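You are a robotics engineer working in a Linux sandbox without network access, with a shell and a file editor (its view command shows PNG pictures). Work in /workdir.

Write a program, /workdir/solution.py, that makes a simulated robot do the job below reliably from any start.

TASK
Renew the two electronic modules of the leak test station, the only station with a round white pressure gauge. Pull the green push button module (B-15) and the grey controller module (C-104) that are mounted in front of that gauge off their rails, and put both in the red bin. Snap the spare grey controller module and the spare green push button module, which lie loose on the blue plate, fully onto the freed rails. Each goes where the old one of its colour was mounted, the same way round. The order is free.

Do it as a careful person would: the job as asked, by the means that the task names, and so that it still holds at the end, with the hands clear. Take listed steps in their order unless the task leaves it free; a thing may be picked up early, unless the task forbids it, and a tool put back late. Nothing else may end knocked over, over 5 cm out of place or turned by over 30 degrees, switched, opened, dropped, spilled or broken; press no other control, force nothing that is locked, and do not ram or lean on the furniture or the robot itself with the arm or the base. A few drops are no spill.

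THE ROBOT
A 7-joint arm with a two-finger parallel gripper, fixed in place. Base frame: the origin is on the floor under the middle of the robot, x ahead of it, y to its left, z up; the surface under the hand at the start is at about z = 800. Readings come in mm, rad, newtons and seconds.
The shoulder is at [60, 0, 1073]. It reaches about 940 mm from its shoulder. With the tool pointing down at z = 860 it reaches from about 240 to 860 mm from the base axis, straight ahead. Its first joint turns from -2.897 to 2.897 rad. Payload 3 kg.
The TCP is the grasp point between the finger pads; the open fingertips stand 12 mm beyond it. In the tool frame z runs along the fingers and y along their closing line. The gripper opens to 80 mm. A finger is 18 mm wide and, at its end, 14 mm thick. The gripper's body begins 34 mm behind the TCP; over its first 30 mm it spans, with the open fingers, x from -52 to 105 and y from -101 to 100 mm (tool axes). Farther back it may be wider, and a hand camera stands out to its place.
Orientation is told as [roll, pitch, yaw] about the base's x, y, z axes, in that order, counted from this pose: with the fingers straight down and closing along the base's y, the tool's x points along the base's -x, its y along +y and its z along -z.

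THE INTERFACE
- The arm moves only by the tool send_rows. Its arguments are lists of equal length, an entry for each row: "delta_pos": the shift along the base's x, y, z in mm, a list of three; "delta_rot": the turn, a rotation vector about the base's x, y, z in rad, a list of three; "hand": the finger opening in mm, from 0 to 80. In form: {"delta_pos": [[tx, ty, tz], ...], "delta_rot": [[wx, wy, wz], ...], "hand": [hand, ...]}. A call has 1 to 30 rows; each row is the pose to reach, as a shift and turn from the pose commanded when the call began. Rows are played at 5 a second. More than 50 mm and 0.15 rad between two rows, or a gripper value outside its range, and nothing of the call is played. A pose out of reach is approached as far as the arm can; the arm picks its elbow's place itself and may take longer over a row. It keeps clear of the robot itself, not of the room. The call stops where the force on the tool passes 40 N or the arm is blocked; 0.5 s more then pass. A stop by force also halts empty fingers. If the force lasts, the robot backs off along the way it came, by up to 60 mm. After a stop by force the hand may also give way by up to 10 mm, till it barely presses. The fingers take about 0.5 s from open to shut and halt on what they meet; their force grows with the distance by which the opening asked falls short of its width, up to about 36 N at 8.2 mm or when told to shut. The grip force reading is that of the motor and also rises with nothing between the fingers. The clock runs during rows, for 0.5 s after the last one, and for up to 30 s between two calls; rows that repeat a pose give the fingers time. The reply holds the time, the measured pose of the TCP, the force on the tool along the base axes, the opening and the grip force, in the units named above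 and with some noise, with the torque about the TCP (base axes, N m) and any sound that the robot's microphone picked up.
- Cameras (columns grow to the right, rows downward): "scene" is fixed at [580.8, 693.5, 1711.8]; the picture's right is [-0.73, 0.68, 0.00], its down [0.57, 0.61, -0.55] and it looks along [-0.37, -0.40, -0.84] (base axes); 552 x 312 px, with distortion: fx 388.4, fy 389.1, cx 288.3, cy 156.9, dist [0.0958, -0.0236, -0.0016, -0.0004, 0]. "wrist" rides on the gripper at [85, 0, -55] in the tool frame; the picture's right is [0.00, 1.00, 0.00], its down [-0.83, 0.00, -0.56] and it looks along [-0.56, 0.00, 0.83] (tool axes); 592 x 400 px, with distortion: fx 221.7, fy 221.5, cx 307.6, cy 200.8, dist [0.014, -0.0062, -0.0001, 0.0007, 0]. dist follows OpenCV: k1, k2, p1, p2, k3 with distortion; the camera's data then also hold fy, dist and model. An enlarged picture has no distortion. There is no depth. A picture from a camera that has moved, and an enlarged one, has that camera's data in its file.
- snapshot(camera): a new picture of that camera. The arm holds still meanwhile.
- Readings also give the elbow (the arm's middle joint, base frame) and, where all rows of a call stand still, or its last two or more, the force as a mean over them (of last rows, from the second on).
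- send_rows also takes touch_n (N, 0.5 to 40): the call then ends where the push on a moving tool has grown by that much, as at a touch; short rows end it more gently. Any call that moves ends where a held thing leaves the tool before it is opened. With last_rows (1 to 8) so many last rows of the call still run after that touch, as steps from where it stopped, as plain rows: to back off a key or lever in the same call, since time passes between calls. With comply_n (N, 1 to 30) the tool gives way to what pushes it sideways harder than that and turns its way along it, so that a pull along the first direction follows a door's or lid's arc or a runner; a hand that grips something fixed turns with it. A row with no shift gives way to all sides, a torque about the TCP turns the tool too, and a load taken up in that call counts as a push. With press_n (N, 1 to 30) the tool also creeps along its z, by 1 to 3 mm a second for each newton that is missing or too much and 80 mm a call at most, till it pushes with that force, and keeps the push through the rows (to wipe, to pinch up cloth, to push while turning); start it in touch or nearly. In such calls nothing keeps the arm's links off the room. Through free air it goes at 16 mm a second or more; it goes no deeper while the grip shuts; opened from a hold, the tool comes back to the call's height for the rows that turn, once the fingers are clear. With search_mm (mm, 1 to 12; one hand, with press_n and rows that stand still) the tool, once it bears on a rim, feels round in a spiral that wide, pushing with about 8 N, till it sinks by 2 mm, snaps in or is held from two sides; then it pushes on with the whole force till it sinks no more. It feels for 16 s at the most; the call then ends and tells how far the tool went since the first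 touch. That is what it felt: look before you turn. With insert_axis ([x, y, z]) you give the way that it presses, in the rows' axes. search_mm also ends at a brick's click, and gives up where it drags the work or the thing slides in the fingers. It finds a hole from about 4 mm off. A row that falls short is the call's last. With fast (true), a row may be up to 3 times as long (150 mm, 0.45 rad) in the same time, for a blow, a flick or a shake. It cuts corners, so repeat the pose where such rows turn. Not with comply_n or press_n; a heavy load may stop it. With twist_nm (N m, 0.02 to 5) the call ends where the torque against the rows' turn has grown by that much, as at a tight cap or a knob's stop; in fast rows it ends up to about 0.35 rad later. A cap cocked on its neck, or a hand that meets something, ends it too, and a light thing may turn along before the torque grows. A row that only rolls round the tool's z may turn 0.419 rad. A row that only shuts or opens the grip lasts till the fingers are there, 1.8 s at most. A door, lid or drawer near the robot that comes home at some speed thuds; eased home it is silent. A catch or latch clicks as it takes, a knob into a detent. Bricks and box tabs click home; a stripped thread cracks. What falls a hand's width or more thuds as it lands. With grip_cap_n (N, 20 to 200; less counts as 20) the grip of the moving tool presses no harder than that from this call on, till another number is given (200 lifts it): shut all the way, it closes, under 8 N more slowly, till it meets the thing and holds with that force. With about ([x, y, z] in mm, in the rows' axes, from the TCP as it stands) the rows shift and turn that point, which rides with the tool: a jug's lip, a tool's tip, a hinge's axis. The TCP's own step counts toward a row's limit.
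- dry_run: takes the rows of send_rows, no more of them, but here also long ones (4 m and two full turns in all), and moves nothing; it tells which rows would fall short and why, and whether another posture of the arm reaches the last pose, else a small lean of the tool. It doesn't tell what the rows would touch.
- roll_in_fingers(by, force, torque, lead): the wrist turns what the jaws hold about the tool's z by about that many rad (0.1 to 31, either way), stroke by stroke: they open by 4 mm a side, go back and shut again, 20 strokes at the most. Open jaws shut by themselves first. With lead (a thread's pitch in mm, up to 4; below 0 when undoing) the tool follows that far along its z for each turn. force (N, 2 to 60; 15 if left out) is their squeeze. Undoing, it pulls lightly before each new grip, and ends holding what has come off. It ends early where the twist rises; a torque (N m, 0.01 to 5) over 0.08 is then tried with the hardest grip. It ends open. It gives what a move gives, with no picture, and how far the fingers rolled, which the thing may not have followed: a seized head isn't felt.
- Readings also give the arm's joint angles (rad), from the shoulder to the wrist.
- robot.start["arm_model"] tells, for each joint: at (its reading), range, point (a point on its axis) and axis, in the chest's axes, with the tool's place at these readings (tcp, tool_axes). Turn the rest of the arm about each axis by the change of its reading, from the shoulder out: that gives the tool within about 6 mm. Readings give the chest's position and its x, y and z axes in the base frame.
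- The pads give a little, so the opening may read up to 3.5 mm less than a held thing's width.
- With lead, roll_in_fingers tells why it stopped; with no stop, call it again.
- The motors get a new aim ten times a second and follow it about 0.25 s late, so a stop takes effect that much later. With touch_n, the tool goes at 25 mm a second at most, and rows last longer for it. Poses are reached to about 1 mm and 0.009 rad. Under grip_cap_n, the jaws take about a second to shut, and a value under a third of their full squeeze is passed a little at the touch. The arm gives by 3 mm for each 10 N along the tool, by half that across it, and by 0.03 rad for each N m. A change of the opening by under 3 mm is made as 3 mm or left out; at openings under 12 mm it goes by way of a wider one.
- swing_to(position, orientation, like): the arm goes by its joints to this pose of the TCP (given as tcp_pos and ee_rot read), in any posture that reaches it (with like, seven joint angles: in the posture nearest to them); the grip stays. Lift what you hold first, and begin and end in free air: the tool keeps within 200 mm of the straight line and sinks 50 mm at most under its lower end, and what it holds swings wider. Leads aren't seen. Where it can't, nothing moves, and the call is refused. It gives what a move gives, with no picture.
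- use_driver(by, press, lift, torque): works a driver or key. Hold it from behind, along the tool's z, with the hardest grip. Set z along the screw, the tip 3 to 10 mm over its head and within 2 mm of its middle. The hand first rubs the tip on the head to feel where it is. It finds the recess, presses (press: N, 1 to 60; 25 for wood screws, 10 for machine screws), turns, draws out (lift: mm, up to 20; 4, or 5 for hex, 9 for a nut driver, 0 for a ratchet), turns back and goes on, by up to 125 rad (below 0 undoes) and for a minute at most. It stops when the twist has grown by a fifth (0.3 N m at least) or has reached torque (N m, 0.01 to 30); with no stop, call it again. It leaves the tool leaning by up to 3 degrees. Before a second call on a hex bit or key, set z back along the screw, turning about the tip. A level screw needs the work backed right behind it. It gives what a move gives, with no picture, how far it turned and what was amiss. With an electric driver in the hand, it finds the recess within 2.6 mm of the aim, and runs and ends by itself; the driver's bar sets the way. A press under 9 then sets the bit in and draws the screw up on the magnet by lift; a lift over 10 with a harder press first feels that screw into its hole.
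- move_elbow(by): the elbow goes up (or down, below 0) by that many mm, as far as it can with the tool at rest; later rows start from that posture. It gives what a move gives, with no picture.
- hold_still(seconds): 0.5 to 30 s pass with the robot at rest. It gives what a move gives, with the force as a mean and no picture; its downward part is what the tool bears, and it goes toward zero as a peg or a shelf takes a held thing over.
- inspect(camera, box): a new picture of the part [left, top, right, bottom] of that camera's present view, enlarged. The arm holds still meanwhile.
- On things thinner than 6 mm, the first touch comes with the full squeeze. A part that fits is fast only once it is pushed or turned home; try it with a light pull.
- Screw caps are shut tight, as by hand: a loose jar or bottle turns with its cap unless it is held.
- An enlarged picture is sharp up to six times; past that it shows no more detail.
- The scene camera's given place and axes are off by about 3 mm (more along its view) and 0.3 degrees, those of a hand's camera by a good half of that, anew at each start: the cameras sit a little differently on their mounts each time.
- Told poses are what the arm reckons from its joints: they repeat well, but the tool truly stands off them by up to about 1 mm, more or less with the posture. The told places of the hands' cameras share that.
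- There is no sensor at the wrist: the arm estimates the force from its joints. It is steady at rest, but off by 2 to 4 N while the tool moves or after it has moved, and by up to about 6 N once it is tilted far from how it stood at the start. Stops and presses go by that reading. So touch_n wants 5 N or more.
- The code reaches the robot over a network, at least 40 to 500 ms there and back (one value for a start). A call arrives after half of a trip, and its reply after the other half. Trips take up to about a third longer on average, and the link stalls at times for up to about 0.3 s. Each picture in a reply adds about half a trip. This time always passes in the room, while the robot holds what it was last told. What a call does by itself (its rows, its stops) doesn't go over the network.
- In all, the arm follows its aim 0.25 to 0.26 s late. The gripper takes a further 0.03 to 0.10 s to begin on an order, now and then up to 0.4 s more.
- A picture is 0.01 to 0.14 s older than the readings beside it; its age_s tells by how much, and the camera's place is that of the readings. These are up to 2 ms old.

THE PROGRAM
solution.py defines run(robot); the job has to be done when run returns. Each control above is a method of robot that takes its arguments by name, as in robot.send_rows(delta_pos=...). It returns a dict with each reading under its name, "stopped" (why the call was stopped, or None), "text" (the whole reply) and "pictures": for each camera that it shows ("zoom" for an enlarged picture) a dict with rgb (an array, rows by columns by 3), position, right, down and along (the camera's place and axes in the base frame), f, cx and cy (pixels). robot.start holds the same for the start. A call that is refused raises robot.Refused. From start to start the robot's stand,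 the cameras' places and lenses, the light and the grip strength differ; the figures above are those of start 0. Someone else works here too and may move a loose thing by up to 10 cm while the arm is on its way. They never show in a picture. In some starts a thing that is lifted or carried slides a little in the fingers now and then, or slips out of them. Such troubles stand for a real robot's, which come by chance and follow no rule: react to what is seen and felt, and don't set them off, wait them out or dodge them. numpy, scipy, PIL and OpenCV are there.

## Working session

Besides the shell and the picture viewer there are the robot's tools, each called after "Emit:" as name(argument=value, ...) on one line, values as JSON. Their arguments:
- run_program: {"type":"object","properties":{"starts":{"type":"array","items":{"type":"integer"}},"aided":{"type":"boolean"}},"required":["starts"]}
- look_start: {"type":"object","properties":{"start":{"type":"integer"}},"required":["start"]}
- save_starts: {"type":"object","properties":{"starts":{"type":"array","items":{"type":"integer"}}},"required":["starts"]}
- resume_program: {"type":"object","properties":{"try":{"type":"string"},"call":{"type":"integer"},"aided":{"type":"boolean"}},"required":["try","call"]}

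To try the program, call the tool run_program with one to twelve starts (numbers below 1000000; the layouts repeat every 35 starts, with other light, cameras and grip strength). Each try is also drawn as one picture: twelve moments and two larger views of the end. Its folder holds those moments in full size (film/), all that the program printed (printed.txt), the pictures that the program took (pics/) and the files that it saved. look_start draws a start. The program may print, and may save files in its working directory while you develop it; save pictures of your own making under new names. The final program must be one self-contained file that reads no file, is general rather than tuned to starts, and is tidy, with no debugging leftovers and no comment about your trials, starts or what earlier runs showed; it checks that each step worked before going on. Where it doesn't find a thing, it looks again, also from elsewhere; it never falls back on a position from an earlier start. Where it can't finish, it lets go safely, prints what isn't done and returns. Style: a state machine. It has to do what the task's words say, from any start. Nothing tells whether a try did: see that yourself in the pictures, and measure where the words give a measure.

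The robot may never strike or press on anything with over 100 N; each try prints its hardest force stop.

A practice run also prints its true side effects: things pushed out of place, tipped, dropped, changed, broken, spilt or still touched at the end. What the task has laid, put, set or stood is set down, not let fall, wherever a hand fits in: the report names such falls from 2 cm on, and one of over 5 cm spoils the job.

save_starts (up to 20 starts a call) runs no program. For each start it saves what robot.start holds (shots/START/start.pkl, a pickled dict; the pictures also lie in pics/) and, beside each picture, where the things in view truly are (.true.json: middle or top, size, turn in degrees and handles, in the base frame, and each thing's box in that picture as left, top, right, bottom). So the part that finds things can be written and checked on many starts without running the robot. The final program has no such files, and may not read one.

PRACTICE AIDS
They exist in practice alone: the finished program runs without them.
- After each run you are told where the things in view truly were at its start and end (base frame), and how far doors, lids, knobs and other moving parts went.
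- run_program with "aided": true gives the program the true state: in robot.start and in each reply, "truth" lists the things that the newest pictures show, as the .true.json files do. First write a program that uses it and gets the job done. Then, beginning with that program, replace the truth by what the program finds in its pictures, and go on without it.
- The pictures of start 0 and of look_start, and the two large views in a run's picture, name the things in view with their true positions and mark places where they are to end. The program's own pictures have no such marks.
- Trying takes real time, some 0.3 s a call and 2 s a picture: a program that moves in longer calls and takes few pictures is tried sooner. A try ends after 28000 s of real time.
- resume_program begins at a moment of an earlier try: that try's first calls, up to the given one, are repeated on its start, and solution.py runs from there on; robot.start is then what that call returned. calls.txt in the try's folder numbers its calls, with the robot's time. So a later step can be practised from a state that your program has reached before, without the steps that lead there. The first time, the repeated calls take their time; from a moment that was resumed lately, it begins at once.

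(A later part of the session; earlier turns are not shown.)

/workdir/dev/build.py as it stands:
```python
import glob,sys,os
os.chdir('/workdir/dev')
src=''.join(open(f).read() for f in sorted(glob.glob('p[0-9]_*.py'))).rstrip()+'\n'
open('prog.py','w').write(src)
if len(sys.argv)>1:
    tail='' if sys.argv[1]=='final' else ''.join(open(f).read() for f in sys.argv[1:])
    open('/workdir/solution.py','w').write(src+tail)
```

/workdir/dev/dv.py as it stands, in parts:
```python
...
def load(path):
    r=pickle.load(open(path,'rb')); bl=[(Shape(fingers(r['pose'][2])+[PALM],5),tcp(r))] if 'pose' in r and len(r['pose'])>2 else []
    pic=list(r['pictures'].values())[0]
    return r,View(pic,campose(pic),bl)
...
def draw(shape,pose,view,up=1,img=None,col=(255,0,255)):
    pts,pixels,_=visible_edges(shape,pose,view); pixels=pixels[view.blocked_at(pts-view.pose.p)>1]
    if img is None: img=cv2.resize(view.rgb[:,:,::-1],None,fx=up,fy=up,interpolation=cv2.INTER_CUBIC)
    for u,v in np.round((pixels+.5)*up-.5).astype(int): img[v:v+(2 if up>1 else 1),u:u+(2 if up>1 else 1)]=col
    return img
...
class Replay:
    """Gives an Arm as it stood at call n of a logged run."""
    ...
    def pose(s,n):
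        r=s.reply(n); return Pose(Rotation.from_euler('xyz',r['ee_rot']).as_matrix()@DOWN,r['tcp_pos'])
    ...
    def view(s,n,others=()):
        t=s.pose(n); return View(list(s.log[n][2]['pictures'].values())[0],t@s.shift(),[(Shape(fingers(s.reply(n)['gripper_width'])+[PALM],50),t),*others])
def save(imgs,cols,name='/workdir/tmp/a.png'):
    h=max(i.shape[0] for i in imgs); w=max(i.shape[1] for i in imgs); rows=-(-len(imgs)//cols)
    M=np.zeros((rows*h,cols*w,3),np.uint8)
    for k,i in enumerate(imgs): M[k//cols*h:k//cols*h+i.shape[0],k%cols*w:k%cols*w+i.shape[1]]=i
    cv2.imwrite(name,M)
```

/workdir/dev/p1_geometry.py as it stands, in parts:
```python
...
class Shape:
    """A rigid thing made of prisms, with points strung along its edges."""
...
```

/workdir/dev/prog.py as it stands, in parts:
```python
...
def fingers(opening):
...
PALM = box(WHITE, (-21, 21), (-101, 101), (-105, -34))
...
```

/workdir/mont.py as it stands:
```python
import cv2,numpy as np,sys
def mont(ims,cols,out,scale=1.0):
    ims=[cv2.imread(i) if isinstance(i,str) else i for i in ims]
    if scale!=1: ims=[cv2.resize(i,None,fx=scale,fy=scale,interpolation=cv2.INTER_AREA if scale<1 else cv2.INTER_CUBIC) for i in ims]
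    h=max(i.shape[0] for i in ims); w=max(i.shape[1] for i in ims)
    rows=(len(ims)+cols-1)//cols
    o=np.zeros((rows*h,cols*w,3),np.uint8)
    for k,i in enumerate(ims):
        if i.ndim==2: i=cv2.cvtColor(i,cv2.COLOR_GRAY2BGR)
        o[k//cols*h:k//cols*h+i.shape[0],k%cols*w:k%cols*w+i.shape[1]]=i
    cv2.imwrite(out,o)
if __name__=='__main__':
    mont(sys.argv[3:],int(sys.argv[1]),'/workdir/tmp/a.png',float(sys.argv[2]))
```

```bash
                if self.above_seat < allowance:
                    return True
        return False

    def empty_hand(self):
        """Sets down whatever the fingers still hold, opens them and lifts the hand."""
        arm = self.arm
        arm.load = None
        arm.set_fingers(arm.opening)
        if arm.width > arm.opening + 2.5:
            arm.move(Pose(arm.pose.R, at_level(arm.pose.p, PLATE_Z)), step=4, touch=TOUCH)
        arm.release()
        arm.move(backed(arm.pose, 40), step=10)


def run(robot):
    Job(robot).run()
E
cat > x_log.py <<'E'


# ======== development logging (not part of the final program)
import pickle as _pk, time as _tm
np.set_printoptions(linewidth=200, suppress=True, precision=1)
_LOG = []; _JOB = []; _SAVED = {}; RESUME = None
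_OUT = open('trace.txt', 'w')
def _p(*a):
    print(*a, file=_OUT, flush=True)
class _Rec:
    def __init__(s, robot):
        s._r = robot; s.start = robot.start; s.Refused = robot.Refused; s.t = 0; s.n = 0; _LOG.append(('start', {}, dict(robot.start)))
    def __getattr__(s, name):
        def call(**kw):
            s.n += 1
            r = getattr(s._r, name)(**kw); _LOG.append((name, kw, dict(r)))
            if name == 'send_rows':
                s.t = r['time_s']; h = [l for l in r['text'].split('\n') if l.startswith('heard')]
                if r['stopped'] or h or kw.get('touch_n') in (12, 21, 27, 6):
                    _p('    #%d' % s.n, s.t, np.array(r['tcp_pos']), 'F', np.array(r['wrist_force']), 'w', r['gripper_width'], {k: v for k, v in kw.items() if k not in ('delta_pos', 'delta_rot', 'hand')}, (r['stopped'] or '')[:50].replace('the force on the tool changed', 'touch'), h, _JOB[0].module.kind.mount.inv((Pose(Rotation.from_euler('xyz', r['ee_rot']).as_matrix() @ DOWN, r['tcp_pos']) @ _JOB[0].arm.in_hand).p) if _STATES[-1] == 'seat_spare' else '')
            if name == 'move_elbow': _p('    #%d elbow' % s.n, _LOG[-2][2].get('joint angles', [0] * 3)[2], r['joint angles'][2])
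            return r
        return call
def _ps(P):
    return None if P is None else '%s%s' % (P.p, np.degrees(rotation_vector(P.R)))
def _pw(j, P, shape=None):
    """In the frame of start 2: middle, up axis in the thing's axes, heading."""
    if P is None: return None
    Q = Pose(p=(681, 154, 876)) @ j.bench.inv @ P
    return '%s up%s x%s' % (Q(shape.middle) if shape else Q.p, np.round(10 * Q.R[2]).astype(int), np.round(10 * Q.R[:, 0]).astype(int))
def _enc(P): return None if P is None else (P.R, P.p)
def _dec(t): return None if t is None else Pose(*t)
def _dump(j):
    a = j.arm
    return dict(mods=[(_enc(m.pose), m.loose, m.done, [_enc(t) for t in m.failed_tools], _enc(m.kind.mount)) for m in j.modules], cur=j.module and j.modules.index(j.module), bench=_enc(j.bench), plate=j.plate, bin=_enc(j.bin), cam=_enc(a.camera.pose), opening=a.opening, load=bool(a.load), in_hand=_enc(a.in_hand), lw=a.load_width, lay=_enc(j.lay_at),
                grasp=j.grasp and (j.grasp.cost, _enc(j.grasp.tool), _enc(j.grasp.in_hand), j.grasp.width), push=j.push and (_enc(j.push.tool), j.push.shift), todo=dict(a.robot.__dict__.get('todo', {})))
def _restore(j, d):
    a = j.arm
    for m, (p, m.loose, m.done, f, mo) in zip(j.modules, d['mods']): m.pose, m.failed_tools, m.kind.mount = _dec(p), [_dec(t) for t in f], _dec(mo)
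    j.module = None if d['cur'] is None else j.modules[d['cur']]; j.bench, j.plate, j.bin, j.lay_at = _dec(d['bench']), d['plate'], _dec(d['bin']), _dec(d['lay'])
    a.camera.pose, a.calibrated, a.opening, a.in_hand, a.load_width = _dec(d['cam']), True, d['opening'], _dec(d['in_hand']), d['lw']
    a.load = j.module.shape if d['load'] else None
    if d['grasp']: g = d['grasp']; j.grasp = Grasp(g[0], _dec(g[1]), _dec(g[2]), g[3])
    if d['push']: j.push = Push(_dec(d['push'][0]), d['push'][1])
def _wrap(cls, name, show):
    f = getattr(cls, name)
    def g(self, *a, **k):
        rb = self.arm.robot if cls is Job else self.robot
        t = _tm.process_time()
        if show is None:
            _p('#%d' % rb.n, rb.t, name, self.module and _key(self.module)); _STATES.append(name); _SAVED[rb.n, name] = _dump(self)
        try: r = f(self, *a, **k)
        except (Dropped, Retry, Stuck) as e:
            if show is None: _p('  !!', repr(e))
            raise
        except Exception:
            import traceback; _p(traceback.format_exc()); raise
        if show: _p('  #%d' % rb.n, name, show(self, a, r), '%.0fs' % (_tm.process_time() - t))
        return r
    g.__name__ = name
    setattr(cls, name, g)
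def _key(m): return m.kind.name[0] + 'so'[m.old]
_STATES = []
for _n in 'find_station find_loose_things choose_task approach grip back_off push_clear pull_old bin_old check_bin lay_spare seat_spare park_spare check_seat find_lost finish'.split(): _wrap(Job, _n, None)
_wrap(Job, 'find_gauge', lambda s, a, r: '%s cam %s' % (r, s.arm.camera.pose.p))
_wrap(Job, 'confirm', lambda s, a, r: '%s q%.2f' % (_pw(s, r[0], a[0]) if s.bench else _ps(r[0]), r[1]) + (' seat %s' % s.module.kind.mount.inv(r[0].p) if _STATES[-1] == 'check_seat' else ''))
_wrap(Job, 'examine', lambda s, a, r: '%s -> %s' % (s.bench.inv(a[1]) + [681, 154, 876], _pw(s, r, a[0])))
_wrap(Job, 'plan_grasp', lambda s, a, r: '%s %s' % (_key(s.module), r and ('mounting' if s.grasp.cost < 0 else 'w%.0f c%.2f tool %s' % (s.grasp.width, s.grasp.cost, _pw(s, s.grasping(0)))) + (' lay %s' % _pw(s, s.lay_at, s.module.shape) if s.lay_at else '')))
_wrap(Job, 'plan_push', lambda s, a, r: '%s %s' % (_key(s.module), r and '%s by %s' % (_pw(s, s.push.tool), s.push.shift @ s.bench.R)))
_wrap(Job, 'choose_release', lambda s, a, r: _ps(s.bin.inv @ Pose(r.R @ DOWN, r.p)))
_wrap(Job, 'push_home', lambda s, a, r: '%s %s' % (r, s.module.kind.mount.inv(s.arm.load_pose.p)))
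_wrap(Arm, 'see_load', lambda s, a, r: '%s %s' % (r, _ps(Pose(s.in_hand.inv.R @ ACROSS.T, s.in_hand.inv.p))))
def run(robot):
    rec = _Rec(robot)
    try:
        if RESUME:
            folder, n, name = RESUME
            d = _pk.load(open('/workdir/runs/%s/states.pkl' % folder, 'rb'))[n, name]
            rec.n = n; _LOG[:] = _pk.load(open('/workdir/runs/%s/log.pkl' % folder, 'rb'))[:n + 1]
            rec.start = dict(_LOG[0][2]); job = Job(rec); _restore(job, d); rec.todo = d['todo']
            job.arm.reply = next(r for _, _, r in _LOG[::-1] if 'tcp_pos' in r)
            job.find_station = getattr(job, name)
        else:
            job = Job(rec)
        _JOB.append(job); job.run()
    finally:
        _pk.dump(_LOG, open('log.pkl', 'wb')); _pk.dump(_SAVED, open('states.pkl', 'wb'))
E
cat > x_drop.py <<'E'

# ---- development only: lets the module slip out somewhere along a carry
DROP_IN = {'pull_old', 'bin_old', 'seat_spare'}
_orig_getattr = _Rec.__getattr__
def _dropping(s, name):
    call = _orig_getattr(s, name)
    if name != 'send_rows':
        return call
    def send(**kw):
        job = _JOB[0]; arm = job.arm
        if 'rng' not in s.__dict__:
            s.rng = np.random.default_rng(int(np.sum(s.start['pictures']['wrist']['rgb'])) + SEED); s.__dict__.setdefault('todo', {})
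        if arm.load and _STATES[-1] in DROP_IN and 'touch_n' not in kw:
            key = _key(job.module)
            left = s.todo.setdefault(key, s.rng.uniform(20, 520 if job.module.old else 400) if key in WHICH else np.inf)
            d = np.r_[[np.zeros(3)], kw['delta_pos']]
            way = np.cumsum(np.linalg.norm(np.diff(d, axis=0), axis=1))
            s.todo[key] -= way[-1]
            if left < way[-1]:
                s.todo[key] = np.inf
                k = min(int(np.searchsorted(way, left)), len(way) - 1)
                rows = {n: kw[n][:k + 1] + [kw[n][k]] * 3 for n in ('delta_pos', 'delta_rot')}
                r = dict(call(**rows, hand=kw['hand'][:k] + [80.] * 3 + kw['hand'][:1]))
                r['stopped'] = 'the held thing left the tool'
                _p('  DROP', key, job.bench.inv(r['tcp_pos']) + [681, 154, 876])
                return r
        return call(**kw)
    return send
_Rec.__getattr__ = _dropping
E
python3 build.py x_log.py x_drop.py x_all.py && python3 -c "import ast;ast.parse(open('/workdir/solution.py').read())" && head -70 ../runs/022_start2/calls.txt | tail -40 | cut -c1-100
```

```text
17 40.5 s inspect
18 41.0 s inspect
19 53.2 s inspect
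20 53.9 s inspect
21 63.0 s inspect
22 67.2 s send_rows
23 68.2 s move_elbow
24 68.5 s inspect
25 71.9 s send_rows
26 72.2 s inspect
27 73.9 s send_rows
28 75.0 s send_rows
29 76.2 s send_rows
30 79.5 s send_rows
31 80.7 s send_rows
32 82.5 s send_rows
33 82.7 s inspect
34 85.5 s send_rows
35 87.7 s send_rows
36 89.5 s dry_run
37 92.3 s send_rows
38 93.9 s send_rows
39 95.7 s send_rows
40 97.6 s send_rows
41 100.8 s send_rows
42 101.0 s inspect
43 101.7 s inspect
44 102.4 s inspect
45 116.0 s inspect
46 116.5 s inspect
47 118.7 s send_rows
48 118.9 s inspect
49 140.1 s send_rows
50 140.3 s inspect
51 144.1 s send_rows
52 144.3 s inspect
53 176.0 s send_rows
54 177.5 s send_rows
55 179.5 s send_rows
56 182.3 s send_rows
```

Emit:
run_program(starts=[2,4,5,7], aided=true)

```text
start 2: the program ran to its end; ended at 461 s after 193 calls; force stops 0; side effects: controller1 was dropped, not set down; controller module was let fall 14 cm into its place; picture: runs/023_start2/film.png
truly, at the start (base frame, mm): push button module middle [692.0, 108.0, 901.0], turned -90.0 degrees; reject bin middle [425.0, -180.0, 862.0], turned 180.0 degrees; leak test controller rail middle [673.0, 200.0, 878.0], turned -90.0 degrees; controller module middle [667.0, 200.0, 917.0], turned -90.0 degrees; spare run switch middle [446.0, 165.0, 887.0], turned to 0.0 degrees (shut 0.0, open 70.0); controller module middle [447.0, 180.0, 841.0], turned -90.0 degrees; spare start button middle [441.0, 63.0, 843.0], slid to -0.0 (shut 0.0, open 3.0); spare stop button middle [441.0, 40.0, 843.0], slid to -0.0 (shut 0.0, open 3.0); leak test data plug middle [628.0, 248.0, 917.0], turned -90.0 degrees; leak test run switch middle [666.0, 185.0, 963.0], turned to 70.0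 degrees (shut 0.0, open 70.0); push button module middle [450.0, 40.0, 825.0], turned -90.0 degrees; leak test data cable middle [589.0, 234.0, 847.0]; leak test start button middle [683.0, 131.0, 920.0], slid to -0.0 (shut 0.0, open 3.0); leak test stop button middle [683.0, 108.0, 920.0], slid to -0.0 (shut 0.0, open 3.0)
truly, at the end (base frame, mm): push button module middle [399.0, -134.0, 829.0], turned 180.0 degrees; reject bin middle [425.0, -180.0, 862.0], turned 180.0 degrees; leak test controller rail middle [673.0, 200.0, 878.0], turned -90.0 degrees; controller module middle [409.0, -241.0, 839.0], turned 63.0 degrees; spare run switch middle [666.0, 185.0, 963.0], turned to 0.0 degrees (shut 0.0, open 70.0); leak test stop button middle [399.0, -125.0, 848.0], slid to -0.0 (shut 0.0, open 3.0); leak test start button middle [422.0, -125.0, 848.0], slid to -0.0 (shut 0.0, open 3.0); spare stop button middle [683.0, 108.0, 919.0], slid to -0.0 (shut 0.0, open 3.0); gauging data plug middle [668.0, -58.0, 917.0], turned -90.0 degrees; spare start button middle [683.0, 131.0, 919.0], slid to -0.0 (shut 0.0, open 3.0); leak test data plug middle [628.0, 248.0, 917.0], turned -90.0 degrees; gauging data cable middle [596.0, -45.0, 855.0]
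truly, parts that move: spare run switch turns from 0 (shut) to 70 (open) degrees: 0 at the start, 0 to 0 on the way, 0 at the end; spare start button slides from 0 (shut) to 3 (open) mm: -0 at the start, -0 to -0 on the way, -0 at the end; spare stop button slides from 0 (shut) to 3 (open) mm: -0 at the start, -0 to -0 on the way, -0 at the end; leak test run switch turns from 0 (shut) to 70 (open) degrees: 70 at the start, 70 to 70 on the way, 70 at the end; leak test start button slides from 0 (shut) to 3 (open) mm: -0 at the start, -0 to -0 on the way, -0 at the end; leak test stop button slides from 0 (shut) to 3 (open) mm: -0 at the start, -0 to -0 on the way, -0 at the end; pressure knob turns from 0 (shut) to 270 (open) degrees: 225 at the start, 225 to 225 on the way, 225 at the end; gauging run switch turns from 0 (shut) to 70 (open) degrees: 70 at the start, 70 to 70 on the way, 70 at the end
The spare push button module slipped out of the fingers.
The old controller module slipped out of the fingers.
The spare controller module slipped out of the fingers.
Both modules are renewed.

start 4: the program ran to its end; ended at 410 s after 189 calls; force stops 1, the hardest at 40 N; side effects: buttons1 was dropped, not set down; push button module was let fall 15 cm into its place; picture: runs/023_start4/film.png
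truly, at the start (base frame, mm): leak test button rail middle [344.0, 568.0, 878.0], turned -45.0 degrees; push button module middle [342.0, 565.0, 901.0], turned -45.0 degrees; reject bin middle [357.0, 173.0, 862.0], turned -135.0 degrees; leak test controller rail middle [263.0, 618.0, 878.0], turned -45.0 degrees; controller module middle [259.0, 614.0, 917.0], turned -45.0 degrees; gauging run switch middle [514.0, 414.0, 963.0], turned to 70.0 degrees (shut 0.0, open 70.0); gauging data plug middle [443.0, 432.0, 917.0], turned -45.0 degrees; gauging data cable middle [383.0, 389.0, 855.0]; spare stop button middle [213.0, 340.0, 843.0], slid to -0.0 (shut 0.0, open 3.0); controller module middle [504.0, 426.0, 917.0], turned -45.0 degrees; gauging start button middle [549.0, 379.0, 920.0], slid to -0.0 (shut 0.0, open 3.0); gauging stop button middle [566.0, 362.0, 920.0], slid to -0.0 (shut 0.0, open 3.0); spare start button middle [196.0, 356.0, 843.0], slid to -0.0 (shut 0.0, open 3.0); push button module middle [219.0, 346.0, 825.0], turned -45.0 degrees; push button module middle [572.0, 368.0, 901.0], turned -45.0 degrees; spare run switch middle [128.0, 432.0, 887.0], turned to 0.0 degrees (shut 0.0, open 70.0)
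truly, at the end (base frame, mm): leak test button rail middle [344.0, 568.0, 878.0], turned -45.0 degrees; push button module middle [294.0, 201.0, 829.0], turned -135.0 degrees; reject bin middle [357.0, 173.0, 862.0], turned -135.0 degrees; controller module middle [259.0, 614.0, 917.0], turned -45.0 degrees; spare run switch middle [128.0, 432.0, 887.0], turned to 0.0 degrees (shut 0.0, open 70.0); leak test run switch middle [269.0, 602.0, 963.0], turned to 70.0 degrees (shut 0.0, open 70.0); controller module middle [118.0, 443.0, 841.0], turned -45.0 degrees; leak test stop button middle [288.0, 207.0, 848.0], slid to -0.0 (shut 0.0, open 3.0); leak test start button middle [304.0, 223.0, 848.0], slid to -0.0 (shut 0.0, open 3.0); gauging data plug middle [443.0, 432.0, 917.0], turned -45.0 degrees; gauging data cable middle [383.0, 389.0, 855.0]; leak test data plug middle [198.0, 620.0, 917.0], turned -45.0 degrees
truly, parts that move: gauging run switch turns from 0 (shut) to 70 (open) degrees: 70 at the start, 70 to 70 on the way, 70 at the end; spare stop button slides from 0 (shut) to 3 (open) mm: -0 at the start, -0 to -0 on the way, -0 at the end; gauging start button slides from 0 (shut) to 3 (open) mm: -0 at the start, -0 to -0 on the way, -0 at the end; gauging stop button slides from 0 (shut) to 3 (open) mm: -0 at the start, -0 to -0 on the way, -0 at the end; spare start button slides from 0 (shut) to 3 (open) mm: -0 at the start, -0 to -0 on the way, -0 at the end; spare run switch turns from 0 (shut) to 70 (open) degrees: 0 at the start, 0 to 0 on the way, 0 at the end; leak test run switch turns from 0 (shut) to 70 (open) degrees: 70 at the start, 70 to 70 on the way, 70 at the end; leak test start button slides from 0 (shut) to 3 (open) mm: -0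 at the start, -0 to -0 on the way, -0 at the end
The old push button module slipped out of the fingers.
The spare push button module slipped out of the fingers.
lay_spare: something is in the way
lay_spare: something is in the way
lay_spare: something is in the way
lay_spare: something is in the way
lay_spare: something is in the way
lay_spare: something is in the way
lay_spare: something is in the way
lay_spare: something is in the way
lay_spare: something is in the way
lay_spare: something is in the way
lay_spare: something is in the way
lay_spare: something is in the way
Giving up: lay_spare keeps failing.
Not done: the spare push button module is not on its rail.
Not done: the old controller module is not in the bin.
Not done: the spare controller module is not on its rail.

start 5: the program ran to its end; ended at 915 s after 321 calls; force stops 0; side effects: none; picture: runs/023_start5/film.png
truly, at the start (base frame, mm): push button module middle [342.0, 636.0, 901.0], turned -45.0 degrees; reject bin middle [357.0, 244.0, 862.0], turned -135.0 degrees; controller module middle [259.0, 684.0, 917.0], turned -45.0 degrees; light sensor stand middle [664.0, 384.0, 1021.0], turned -45.0 degrees; gauging stop button middle [566.0, 433.0, 920.0], slid to -0.0 (shut 0.0, open 3.0); metal sensor stand middle [774.0, 233.0, 1032.0], turned -45.0 degrees; gauging run switch middle [514.0, 485.0, 963.0], turned to 70.0 degrees (shut 0.0, open 70.0); gauging start button middle [549.0, 449.0, 920.0], slid to -0.0 (shut 0.0, open 3.0); push button module middle [572.0, 439.0, 901.0], turned -45.0 degrees; controller module middle [504.0, 496.0, 917.0], turned -45.0 degrees; gauging data plug middle [443.0, 502.0, 917.0], turned -45.0 degrees; gauging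 data cable middle [383.0, 460.0, 855.0]
truly, at the end (base frame, mm): push button module middle [305.0, 269.0, 829.0], turned -46.0 degrees; reject bin middle [358.0, 243.0, 862.0], turned -135.0 degrees; leak test controller rail middle [263.0, 688.0, 878.0], turned -45.0 degrees; controller module middle [379.0, 221.0, 837.0], turned -36.0 degrees; spare run switch middle [269.0, 673.0, 963.0], turned to 0.0 degrees (shut 0.0, open 70.0); leak test start button middle [283.0, 280.0, 848.0], slid to -0.0 (shut 0.0, open 3.0); leak test stop button middle [299.0, 263.0, 848.0], slid to -0.0 (shut 0.0, open 3.0); spare stop button middle [335.0, 630.0, 919.0], slid to -0.0 (shut 0.0, open 3.0); gauging data plug middle [443.0, 502.0, 917.0], turned -45.0 degrees; spare start button middle [319.0, 646.0, 919.0], slid to -0.0 (shut 0.0, open 3.0); gauging data cable middle [380.0, 463.0, 856.0]; leak test data plug middle [198.0, 690.0, 917.0], turned -45.0 degrees
truly, parts that move: gauging stop button slides from 0 (shut) to 3 (open) mm: -0 at the start, -0 to -0 on the way, -0 at the end; gauging run switch turns from 0 (shut) to 70 (open) degrees: 70 at the start, 70 to 70 on the way, 70 at the end; gauging start button slides from 0 (shut) to 3 (open) mm: -0 at the start, -0 to -0 on the way, -0 at the end; leak test run switch turns from 0 (shut) to 70 (open) degrees: 70 at the start, 70 to 70 on the way, 70 at the end; leak test stop button slides from 0 (shut) to 3 (open) mm: -0 at the start, -0 to -0 on the way, -0 at the end; leak test start button slides from 0 (shut) to 3 (open) mm: -0 at the start, -0 to -0 on the way, -0 at the end; pressure knob turns from 0 (shut) to 270 (open) degrees: 225 at the start, 225 to 225 on the way, 225 at the end; spare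 run switch turns from 0 (shut) to 70 (open) degrees: 0 at the start, 0 to 0 on the way, 0 at the end
The old push button module slipped out of the fingers.
The old push button module slipped out of the fingers.
The spare push button module slipped out of the fingers.
The old controller module slipped out of the fingers.
The spare controller module slipped out of the fingers.
The spare controller module slipped out of the fingers.
Both modules are renewed.

start 7: the program ran to its end; ended at 385 s after 219 calls; force stops 3, the hardest at 40 N; side effects: push button module was let fall 5 cm into its place; picture: runs/023_start7/film.png
truly, at the start (base frame, mm): leak test button rail middle [380.0, 603.0, 878.0], turned -45.0 degrees; push button module middle [377.0, 601.0, 901.0], turned -45.0 degrees; reject bin middle [392.0, 209.0, 862.0], turned -135.0 degrees; controller module middle [295.0, 649.0, 917.0], turned -45.0 degrees; spare run switch middle [163.0, 467.0, 887.0], turned to 0.0 degrees (shut 0.0, open 70.0); controller module middle [153.0, 479.0, 841.0], turned -45.0 degrees
truly, at the end (base frame, mm): leak test button rail middle [380.0, 603.0, 878.0], turned -45.0 degrees; push button module middle [380.0, 602.0, 904.0], turned -45.0 degrees; reject bin middle [392.0, 209.0, 862.0], turned -135.0 degrees; leak test controller rail middle [299.0, 653.0, 878.0], turned -45.0 degrees; controller module middle [295.0, 649.0, 917.0], turned -45.0 degrees; spare run switch middle [163.0, 467.0, 887.0], turned to 0.0 degrees (shut 0.0, open 70.0); spare start button middle [232.0, 392.0, 843.0], slid to -0.0 (shut 0.0, open 3.0); spare stop button middle [248.0, 375.0, 843.0], slid to -0.0 (shut 0.0, open 3.0); leak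 test run switch middle [304.0, 637.0, 963.0], turned to 70.0 degrees (shut 0.0, open 70.0); controller module middle [153.0, 479.0, 841.0], turned -45.0 degrees; push button module middle [254.0, 381.0, 825.0], turned -45.0 degrees; leak test stop button middle [375.0, 597.0, 924.0], slid to -0.0 (shut 0.0, open 3.0); gauging data plug middle [478.0, 467.0, 917.0], turned -45.0 degrees; leak test start button middle [359.0, 613.0, 923.0], slid to -0.0 (shut 0.0, open 3.0); gauging data cable middle [418.0, 425.0, 855.0]; leak test data plug middle [233.0, 655.0, 917.0], turned -45.0 degrees
truly, parts that move: spare run switch turns from 0 (shut) to 70 (open) degrees: 0 at the start, 0 to 0 on the way, 0 at the end; leak test run switch turns from 0 (shut) to 70 (open) degrees: 70 at the start, 70 to 70 on the way, 70 at the end; leak test start button slides from 0 (shut) to 3 (open) mm: -0 at the start, -0 to -0 on the way, -0 at the end; leak test stop button slides from 0 (shut) to 3 (open) mm: -0 at the start, -0 to -0 on the way, -0 at the end; pressure knob turns from 0 (shut) to 270 (open) degrees: 225 at the start, 225 to 225 on the way, 225 at the end; gauging run switch turns from 0 (shut) to 70 (open) degrees: 70 at the start, 70 to 70 on the way, 70 at the end; test ram slides from 0 (shut) to 36 (open) mm: -0 at the start, -0 to -0 on the way, -0 at the end; spare start button slides from 0 (shut) to 3 (open) mm: -0 at the start, -0 to -0 on the way, -0 at the end
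The old push button module slipped out of the fingers.
Giving up: approach keeps failing.
Not done: the old push button module is not in the bin.
Not done: the spare push button module is not on its rail.
Not done: the old controller module is not in the bin.
Not done: the spare controller module is not on its rail.
```

```bash
cd /workdir; sed -n '/DROP/,$p' runs/023_start7/trace.txt | cut -c1-190 | head -50; echo ======; awk '/DROP ps/{f=1} f' runs/023_start4/trace.txt | cut -c1-190 | head -45
```

```text
  DROP po [673.5  98.7 981.1]
  !! Dropped()
#37 90.5 find_lost po
  #42 confirm [ 423.7 -178.   864.8] up[ 0  0 10] x[10  0  0] q0.59 0s
  #43 confirm [448.4  40.6 825.1] up[ 0  0 10] x[10  0  0] q0.76 0s
  #44 confirm [446.  180.3 843.4] up[ 0  0 10] x[10  0  0] q0.83 0s
  #50 examine [689.3 106.3 912.9] -> [695.8 107.  902.9] up[-1  0 10] x[10  0 -1] 19s
#50 122.8 choose_task po
  #50 plan_grasp po mounting 0s
#50 122.8 approach po
  #52 confirm [695.8 106.9 904. ] up[-1  0 10] x[10  0 -1] q0.76 0s
  #54 confirm [695.8 106.9 904.2] up[-1  0 10] x[10  0 -1] q0.75 0s
#54 147.7 grip po
    #58 153.6 [387.4 595.8 929.8] F [-1.   0.4  0.2] w 80.1 {'touch_n': 7} stopped in row 8: touch by [] 
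#58 153.6 back_off po
  #62 confirm [ 423.7 -178.4  864. ] up[ 0  0 10] x[10  0  0] q0.59 0s
  #63 confirm [449.1  40.5 824.5] up[ 0  0 10] x[10  0  0] q0.77 0s
  #64 confirm [446.8 180.2 842.6] up[ 0  0 10] x[10  0  0] q0.83 0s
  #65 confirm [694.8 107.2 901.3] up[-1  0 10] x[10  0 -1] q0.63 0s
#65 161.0 choose_task po
  #65 plan_grasp po mounting 0s
#65 161.0 approach po
  #67 confirm [695.9 106.9 903.6] up[-1  0 10] x[10  0 -1] q0.76 0s
  #69 confirm [696.  107.  903.7] up[-1  0 10] x[10  0 -1] q0.75 0s
#69 169.5 grip po
    #73 175.2 [387.4 596.8 933.6] F [-2.2  0.1 -1.4] w 80.1 {'touch_n': 7} stopped in row 7: touch by [] 
#73 175.2 back_off po
  #77 confirm [ 424.3 -178.1  864.6] up[ 0  0 10] x[10  0  0] q0.59 0s
  #78 confirm [449.5  40.7 825.2] up[ 0  0 10] x[10  0  0] q0.78 0s
  #79 confirm [446.8 180.4 843.5] up[ 0  0 10] x[10  0  0] q0.82 0s
  #80 confirm [694.8 107.7 902.2] up[-1  0 10] x[10  0 -1] q0.63 0s
#80 182.4 choose_task po
  #80 plan_grasp po mounting 0s
#80 182.4 approach po
  #82 confirm [695.9 106.9 903.5] up[-1  0 10] x[10  0 -1] q0.78 0s
  #84 confirm [695.9 107.2 903.7] up[-1  0 10] x[10  0 -1] q0.75 0s
#84 191.0 grip po
    #88 196.5 [387.6 597.2 934.7] F [-1.9 -2.2 -0.2] w 80.1 {'touch_n': 7} stopped in row 6: touch by [] 
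#88 196.5 back_off po
  #92 confirm [ 424.  -178.1  864.6] up[ 0  0 10] x[10  0  0] q0.60 0s
  #93 confirm [448.2  40.5 825.1] up[ 0  0 10] x[10  0  0] q0.77 0s
  #94 confirm [445.9 180.2 843.3] up[ 0  0 10] x[10  0  0] q0.82 0s
  #95 confirm [693.7 107.1 902.1] up[-1  0 10] x[10  0 -1] q0.64 0s
#95 203.9 choose_task po
  #95 plan_grasp po mounting 0s
#95 203.9 approach po
  #97 confirm [695.6 106.7 904.3] up[-1  0 10] x[10  0 -1] q0.77 0s
  #99 confirm [696.  107.1 903.9] up[-1  0 10] x[10  0 -1] q0.74 0s
#99 212.6 grip po
    #103 218.1 [387.9 597.3 936.7] F [-0.8 -0.6  0. ] w 80.1 {'touch_n': 7} stopped in row 6: touch by [] 
======
  DROP ps [530.2  53.5 981.4]
  !! Dropped()
#59 169.3 find_lost ps
  #64 confirm [ 423.6 -180.2  862.9] up[ 0  0 10] x[10  0  0] q0.63 0s
  #65 confirm [447.3 180.1 842. ] up[ 0  0 10] x[10  0  0] q0.84 0s
  #71 examine [488.1  58.8 850.5] -> [492.4  56.8 840.9] up[  0 -10   0] x[10  0  0] 20s
#71 202.4 choose_task ps
  #72 plan_grasp ps w71 c0.67 tool [492.4  57.2 869.3] up[ 6  0 -8] x[ 0 -8  6] lay [ 397.3 -548.2  824.7] up[ 0  0 10] x[10  0  0] 3s
#72 202.4 approach ps
  #74 confirm [492.3  57.4 844.1] up[  0 -10   0] x[10  0  0] q0.72 0s
  #76 confirm [492.6  56.9 843.4] up[  0 -10   0] x[10  0  0] q0.82 0s
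#76 232.3 grip ps
#82 243.0 lay_spare ps
    #86 elbow -0.771 -0.353
  #87 see_load True [ -0.1 -28.7  24.3][53.5  0.2  0.1] 0s
    #91 259.0 [ 619.4 -127.   847.5] F [-0.8  5.   3.2] w 71.0 {'touch_n': 7} stopped in row 3: touch by [] 
  !! Retry('something is in the way')
#92 260.8 lay_spare ps
  #95 see_load True [ -0.2 -28.6  24.3][53.5  0.2  0.1] 0s
    #99 270.8 [ 618.8 -126.4  847.5] F [ 2.6  2.9 -1.5] w 71.0 {'touch_n': 7} stopped in row 4: touch by [] 
  !! Retry('something is in the way')
#100 272.6 lay_spare ps
  #103 see_load True [ -0.1 -28.7  24.3][53.5  0.2  0.1] 0s
    #107 282.6 [ 619.9 -126.7  847.6] F [ 2.2  2.5 -3.2] w 71.0 {'touch_n': 7} stopped in row 3: touch by [] 
  !! Retry('something is in the way')
#108 284.4 lay_spare ps
  #111 see_load True [ -0.1 -28.6  24.4][53.5  0.2  0.1] 0s
    #115 294.3 [ 620.  -126.9  848.3] F [ 1.5  2.6 -3.4] w 71.0 {'touch_n': 7} stopped in row 3: touch by [] 
  !! Retry('something is in the way')
#116 296.1 lay_spare ps
  #119 see_load True [ -0.1 -28.6  24.3][53.5  0.2  0.1] 0s
    #123 306.0 [ 618.6 -126.4  847.8] F [-0.6  3.6 -1.9] w 71.0 {'touch_n': 7} stopped in row 3: touch by [] 
  !! Retry('something is in the way')
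#124 307.8 lay_spare ps
  #127 see_load True [ -0.1 -28.7  24.2][53.5  0.2  0.1] 0s
    #131 317.8 [ 619.6 -126.5  848.2] F [ 1.4  4.2 -0.3] w 71.0 {'touch_n': 7} stopped in row 3: touch by [] 
  !! Retry('something is in the way')
#132 319.6 lay_spare ps
  #135 see_load True [ -0.1 -28.7  24.3][53.6  0.2  0.1] 0s
    #139 329.6 [ 618.8 -126.4  847.4] F [ 1.2  1.3 -3.3] w 71.0 {'touch_n': 7} stopped in row 3: touch by [] 
  !! Retry('something is in the way')
#140 331.4 lay_spare ps
  #143 see_load True [ -0.1 -28.7  24.2][53.6  0.2  0.1] 0s
    #147 341.3 [ 619.5 -126.9  847.6] F [ 1.   0.2 -1.3] w 71.0 {'touch_n': 7} stopped in row 3: touch by [] 
  !! Retry('something is in the way')
```

```bash
cd /workdir && grep -n "40 N\|passed\|force" runs/023_start7/trace.txt runs/023_start4/trace.txt | cut -c1-200| head; grep -n "stopped" runs/023_start7/trace.txt | cut -c1-150 | tail -12; tail -8 runs/023_start4/trace.txt | cut -c1-200; ls runs/023_start7/film; python3 - <<'E'
import pickle
L=pickle.load(open('/workdir/runs/023_start7/log.pkl','rb'))
print(L[58][2]['text'])
L=pickle.load(open('/workdir/runs/023_start4/log.pkl','rb'))
print(L[91][2]['text'])
E
```

```text
runs/023_start7/trace.txt:110:    #148 283.2 [388.1 597.5 936.5] F [ 0.2 -1.6 -0.6] w 80.1 {'touch_n': 7} stopped in row 6: the force on the tool passed its [] 
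runs/023_start7/trace.txt:146:    #193 348.8 [387.6 596.4 931.6] F [-2.2  0.2 -0.7] w 80.1 {'touch_n': 7} stopped in row 7: the force on the tool passed its [] 
runs/023_start7/trace.txt:158:    #208 369.9 [388.3 597.4 937.9] F [-1.5  0.2  0.4] w 80.1 {'touch_n': 7} stopped in row 6: the force on the tool passed its [] 
runs/023_start4/trace.txt:98:    #182 394.5 [ 620.  -125.5  847.5] F [ 1.6  2.6 -1.4] w 71.0 {} stopped in row 7: the force on the tool passed its [] 
38:    #58 153.6 [387.4 595.8 929.8] F [-1.   0.4  0.2] w 80.1 {'touch_n': 7} stopped in row 8: touch by [] 
50:    #73 175.2 [387.4 596.8 933.6] F [-2.2  0.1 -1.4] w 80.1 {'touch_n': 7} stopped in row 7: touch by [] 
62:    #88 196.5 [387.6 597.2 934.7] F [-1.9 -2.2 -0.2] w 80.1 {'touch_n': 7} stopped in row 6: touch by [] 
74:    #103 218.1 [387.9 597.3 936.7] F [-0.8 -0.6  0. ] w 80.1 {'touch_n': 7} stopped in row 6: touch by [] 
86:    #118 240.2 [386.9 595.3 924.6] F [-2.9 -2.2  1.2] w 80.1 {'touch_n': 7} stopped in row 9: touch by [] 
98:    #133 262.0 [387.3 596.3 931.6] F [-2.1 -2.7 -1.1] w 80.1 {'touch_n': 7} stopped in row 7: touch by [] 
110:    #148 283.2 [388.1 597.5 936.5] F [ 0.2 -1.6 -0.6] w 80.1 {'touch_n': 7} stopped in row 6: the force on the tool passed its [] 
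122:    #163 304.7 [388.3 597.4 937.8] F [-2.1 -2.8  0.3] w 80.1 {'touch_n': 7} stopped in row 6: touch by [] 
134:    #178 327.0 [387.3 596.4 932.2] F [-3.8 -3.6 -1.2] w 80.1 {'touch_n': 7} stopped in row 7: touch by [] 
146:    #193 348.8 [387.6 596.4 931.6] F [-2.2  0.2 -0.7] w 80.1 {'touch_n': 7} stopped in row 7: the force on the tool passed its [] 
158:    #208 369.9 [388.3 597.4 937.9] F [-1.5  0.2  0.4] w 80.1 {'touch_n': 7} stopped in row 6: the force on the tool passed its [] 
#172 378.5 lay_spare ps
  #175 see_load True [ -0.1 -28.6  24.2][53.6  0.2  0.1] 0s
    #179 388.4 [ 618.6 -126.7  848.5] F [ 2.   4.2 -1.7] w 71.0 {'touch_n': 7} stopped in row 3: touch by [] 
  !! Retry('something is in the way')
#180 390.2 finish ps
    #182 394.5 [ 620.  -125.5  847.5] F [ 1.6  2.6 -1.4] w 71.0 {} stopped in row 7: the force on the tool passed its [] 
    #184 397.4 [ 620.8 -125.6  846.4] F [-0.1  1.9 -1.4] w 71.0 {'touch_n': 7} stopped in row 2: touch by [] 
    #189 elbow 0.59 0.143
00_0s.png
01_22s.png
02_58s.png
03_78s.png
04_99s.png
05_154s.png
06_171s.png
07_204s.png
08_240s.png
09_285s.png
10_335s.png
11_385s.png
time_s: 153.6
tcp_pos: [387.4, 595.8, 929.8]
ee_rot: [0.096, 0.012, 2.367]
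wrist_force: [-1.0, 0.4, 0.2]
torque: [-0.13, -0.19, 0.06]
gripper_width: 80.1
gripper_force: 0.1
joint angles: [1.141, 0.6, -0.094, 1.557, 0.075, 1.084, -1.344]
elbow: [169.9, 220.9, 1287.0]
joints allow a turn about the tool's z of: [3.665, -2.443]
chest position: [0.0, -0.1, 1072.8]
chest axes: [[1.0, 0.0, 0.0], [0.0, 1.0, 0.0], [0.0, 0.0, 1.0]]
stopped in row 8: the force on the tool changed by as much as was asked; the commanded pose now lies on the row's line, as far along as the tool got
time_s: 259.0
tcp_pos: [619.4, -127.0, 847.5]
ee_rot: [0.007, -0.934, 2.358]
wrist_force: [-0.8, 5.0, 3.2]
torque: [-0.07, -0.09, 0.56]
gripper_width: 71.0
gripper_force: 27.1
joint angles: [-0.124, 0.972, -0.347, 1.241, 0.562, 1.897, -2.911]
elbow: [358.9, -65.1, 1187.0]
joints allow a turn about the tool's z of: [5.236, -0.873]
chest position: [0.2, -0.1, 1073.0]
chest axes: [[1.0, 0.0, -0.0002], [0.0, 1.0, 0.0001], [0.0002, -0.0001, 1.0]]
stopped in row 3: the force on the tool changed by as much as was asked; the commanded pose now lies on the row's line, as far along as the tool got
```

View /workdir/runs/023_start4/film.png

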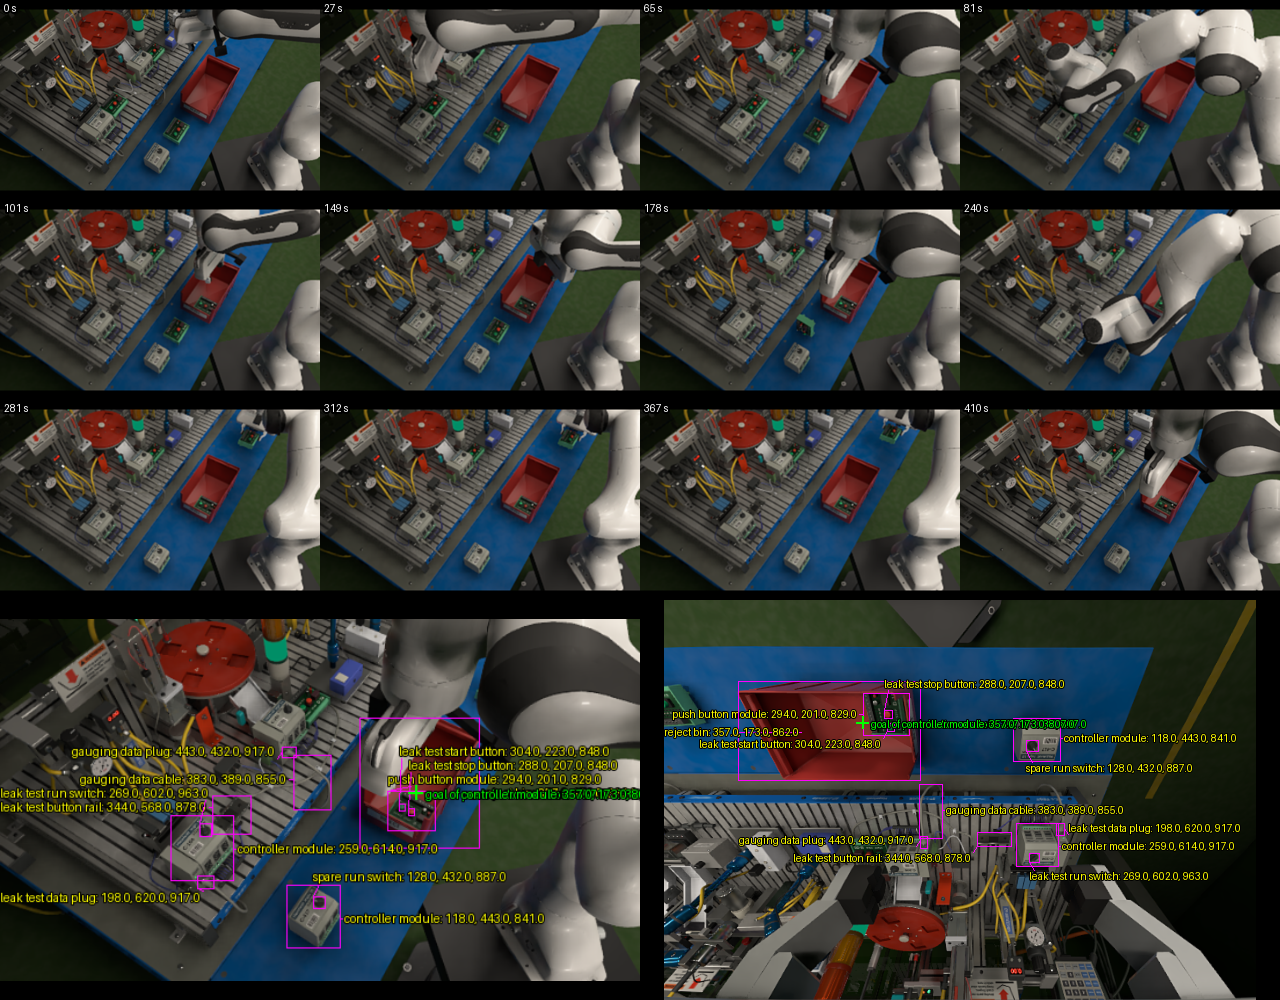

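```bash
cd /workdir && python3 - <<'E'
import cv2,glob,numpy as np
a=cv2.imread('runs/023_start4/film/'+sorted(__import__('os').listdir('runs/023_start4/film'))[8]); print(a.shape)
b=cv2.imread('runs/023_start7/film/05_154s.png')
import pickle
L=pickle.load(open('runs/023_start7/log.pkl','rb'))
c=list(L[52][2]['pictures'].values())[0]['rgb'][:,:,::-1]; d=list(L[54][2]['pictures'].values())[0]['rgb'][:,:,::-1]
print(c.shape)
h,w=a.shape[:2]
A=cv2.resize(a[0:h//3,int(w*.62):int(w*.95)],(600,400),interpolation=cv2.INTER_CUBIC)
B=cv2.resize(b,(600,400))
cv2.imwrite('tmp/a.png',np.r_[np.c_['1',A,B],np.c_['1',cv2.resize(c,(600,400)),cv2.resize(d,(600,400))]])
E
```

```text
(400, 640, 3)
(399, 592, 3)
```

View /workdir/tmp/a.png

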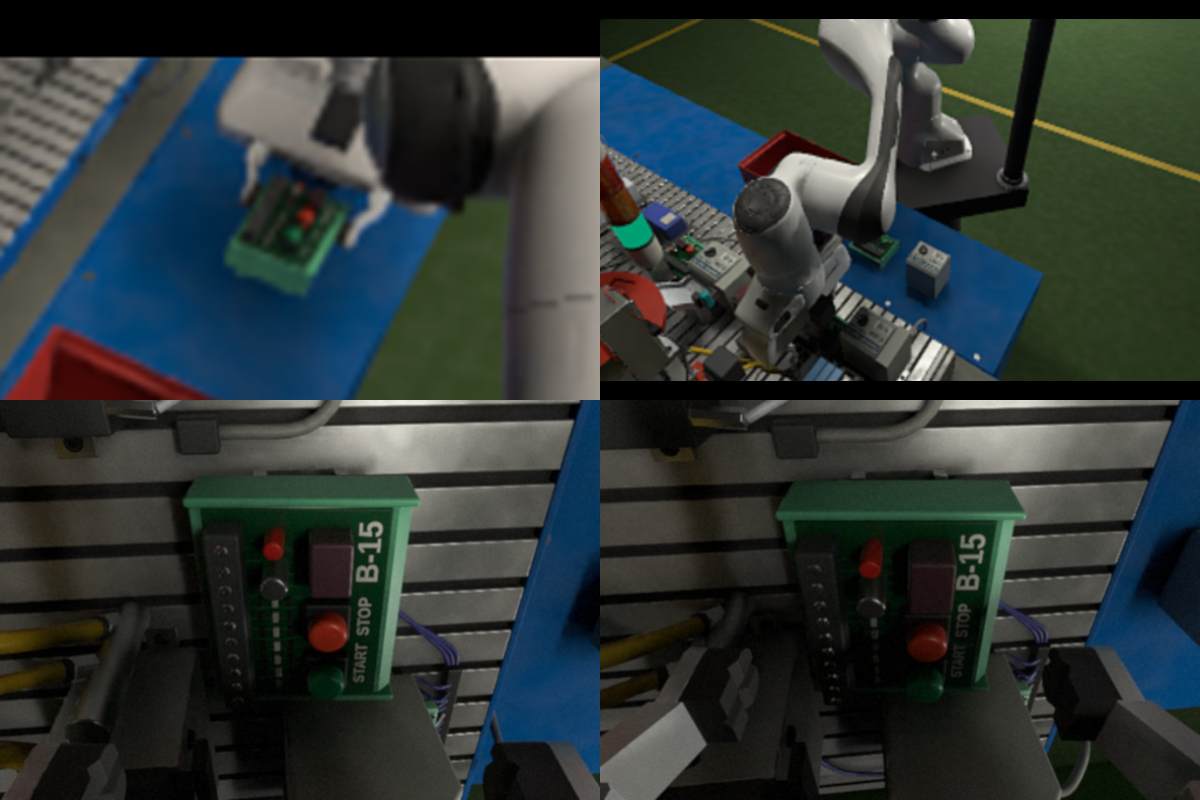

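```bash
cd /workdir/dev && cat > t14.py <<'E'
from dv import *
r=Replay('023_start7')
print([(n,l[0]) for n,l in enumerate(r.log) if 44<n<56])
T=r.pose(58); imgs=[]
H=Shape(fingers(80)+[PALM],1.5)
for n in (46,48,50):
    if r.log[n][0]!='inspect': continue
    v=r.view(n); imgs.append(draw(H,T,v,up=1.6))
v=r.view(52); imgs.append(draw(H,T,v,up=1.6))
save(imgs,2)
E
python3 t14.py
```

```text
[(45, 'send_rows'), (46, 'inspect'), (47, 'send_rows'), (48, 'inspect'), (49, 'send_rows'), (50, 'inspect'), (51, 'send_rows'), (52, 'inspect'), (53, 'send_rows'), (54, 'inspect'), (55, 'send_rows')]
```

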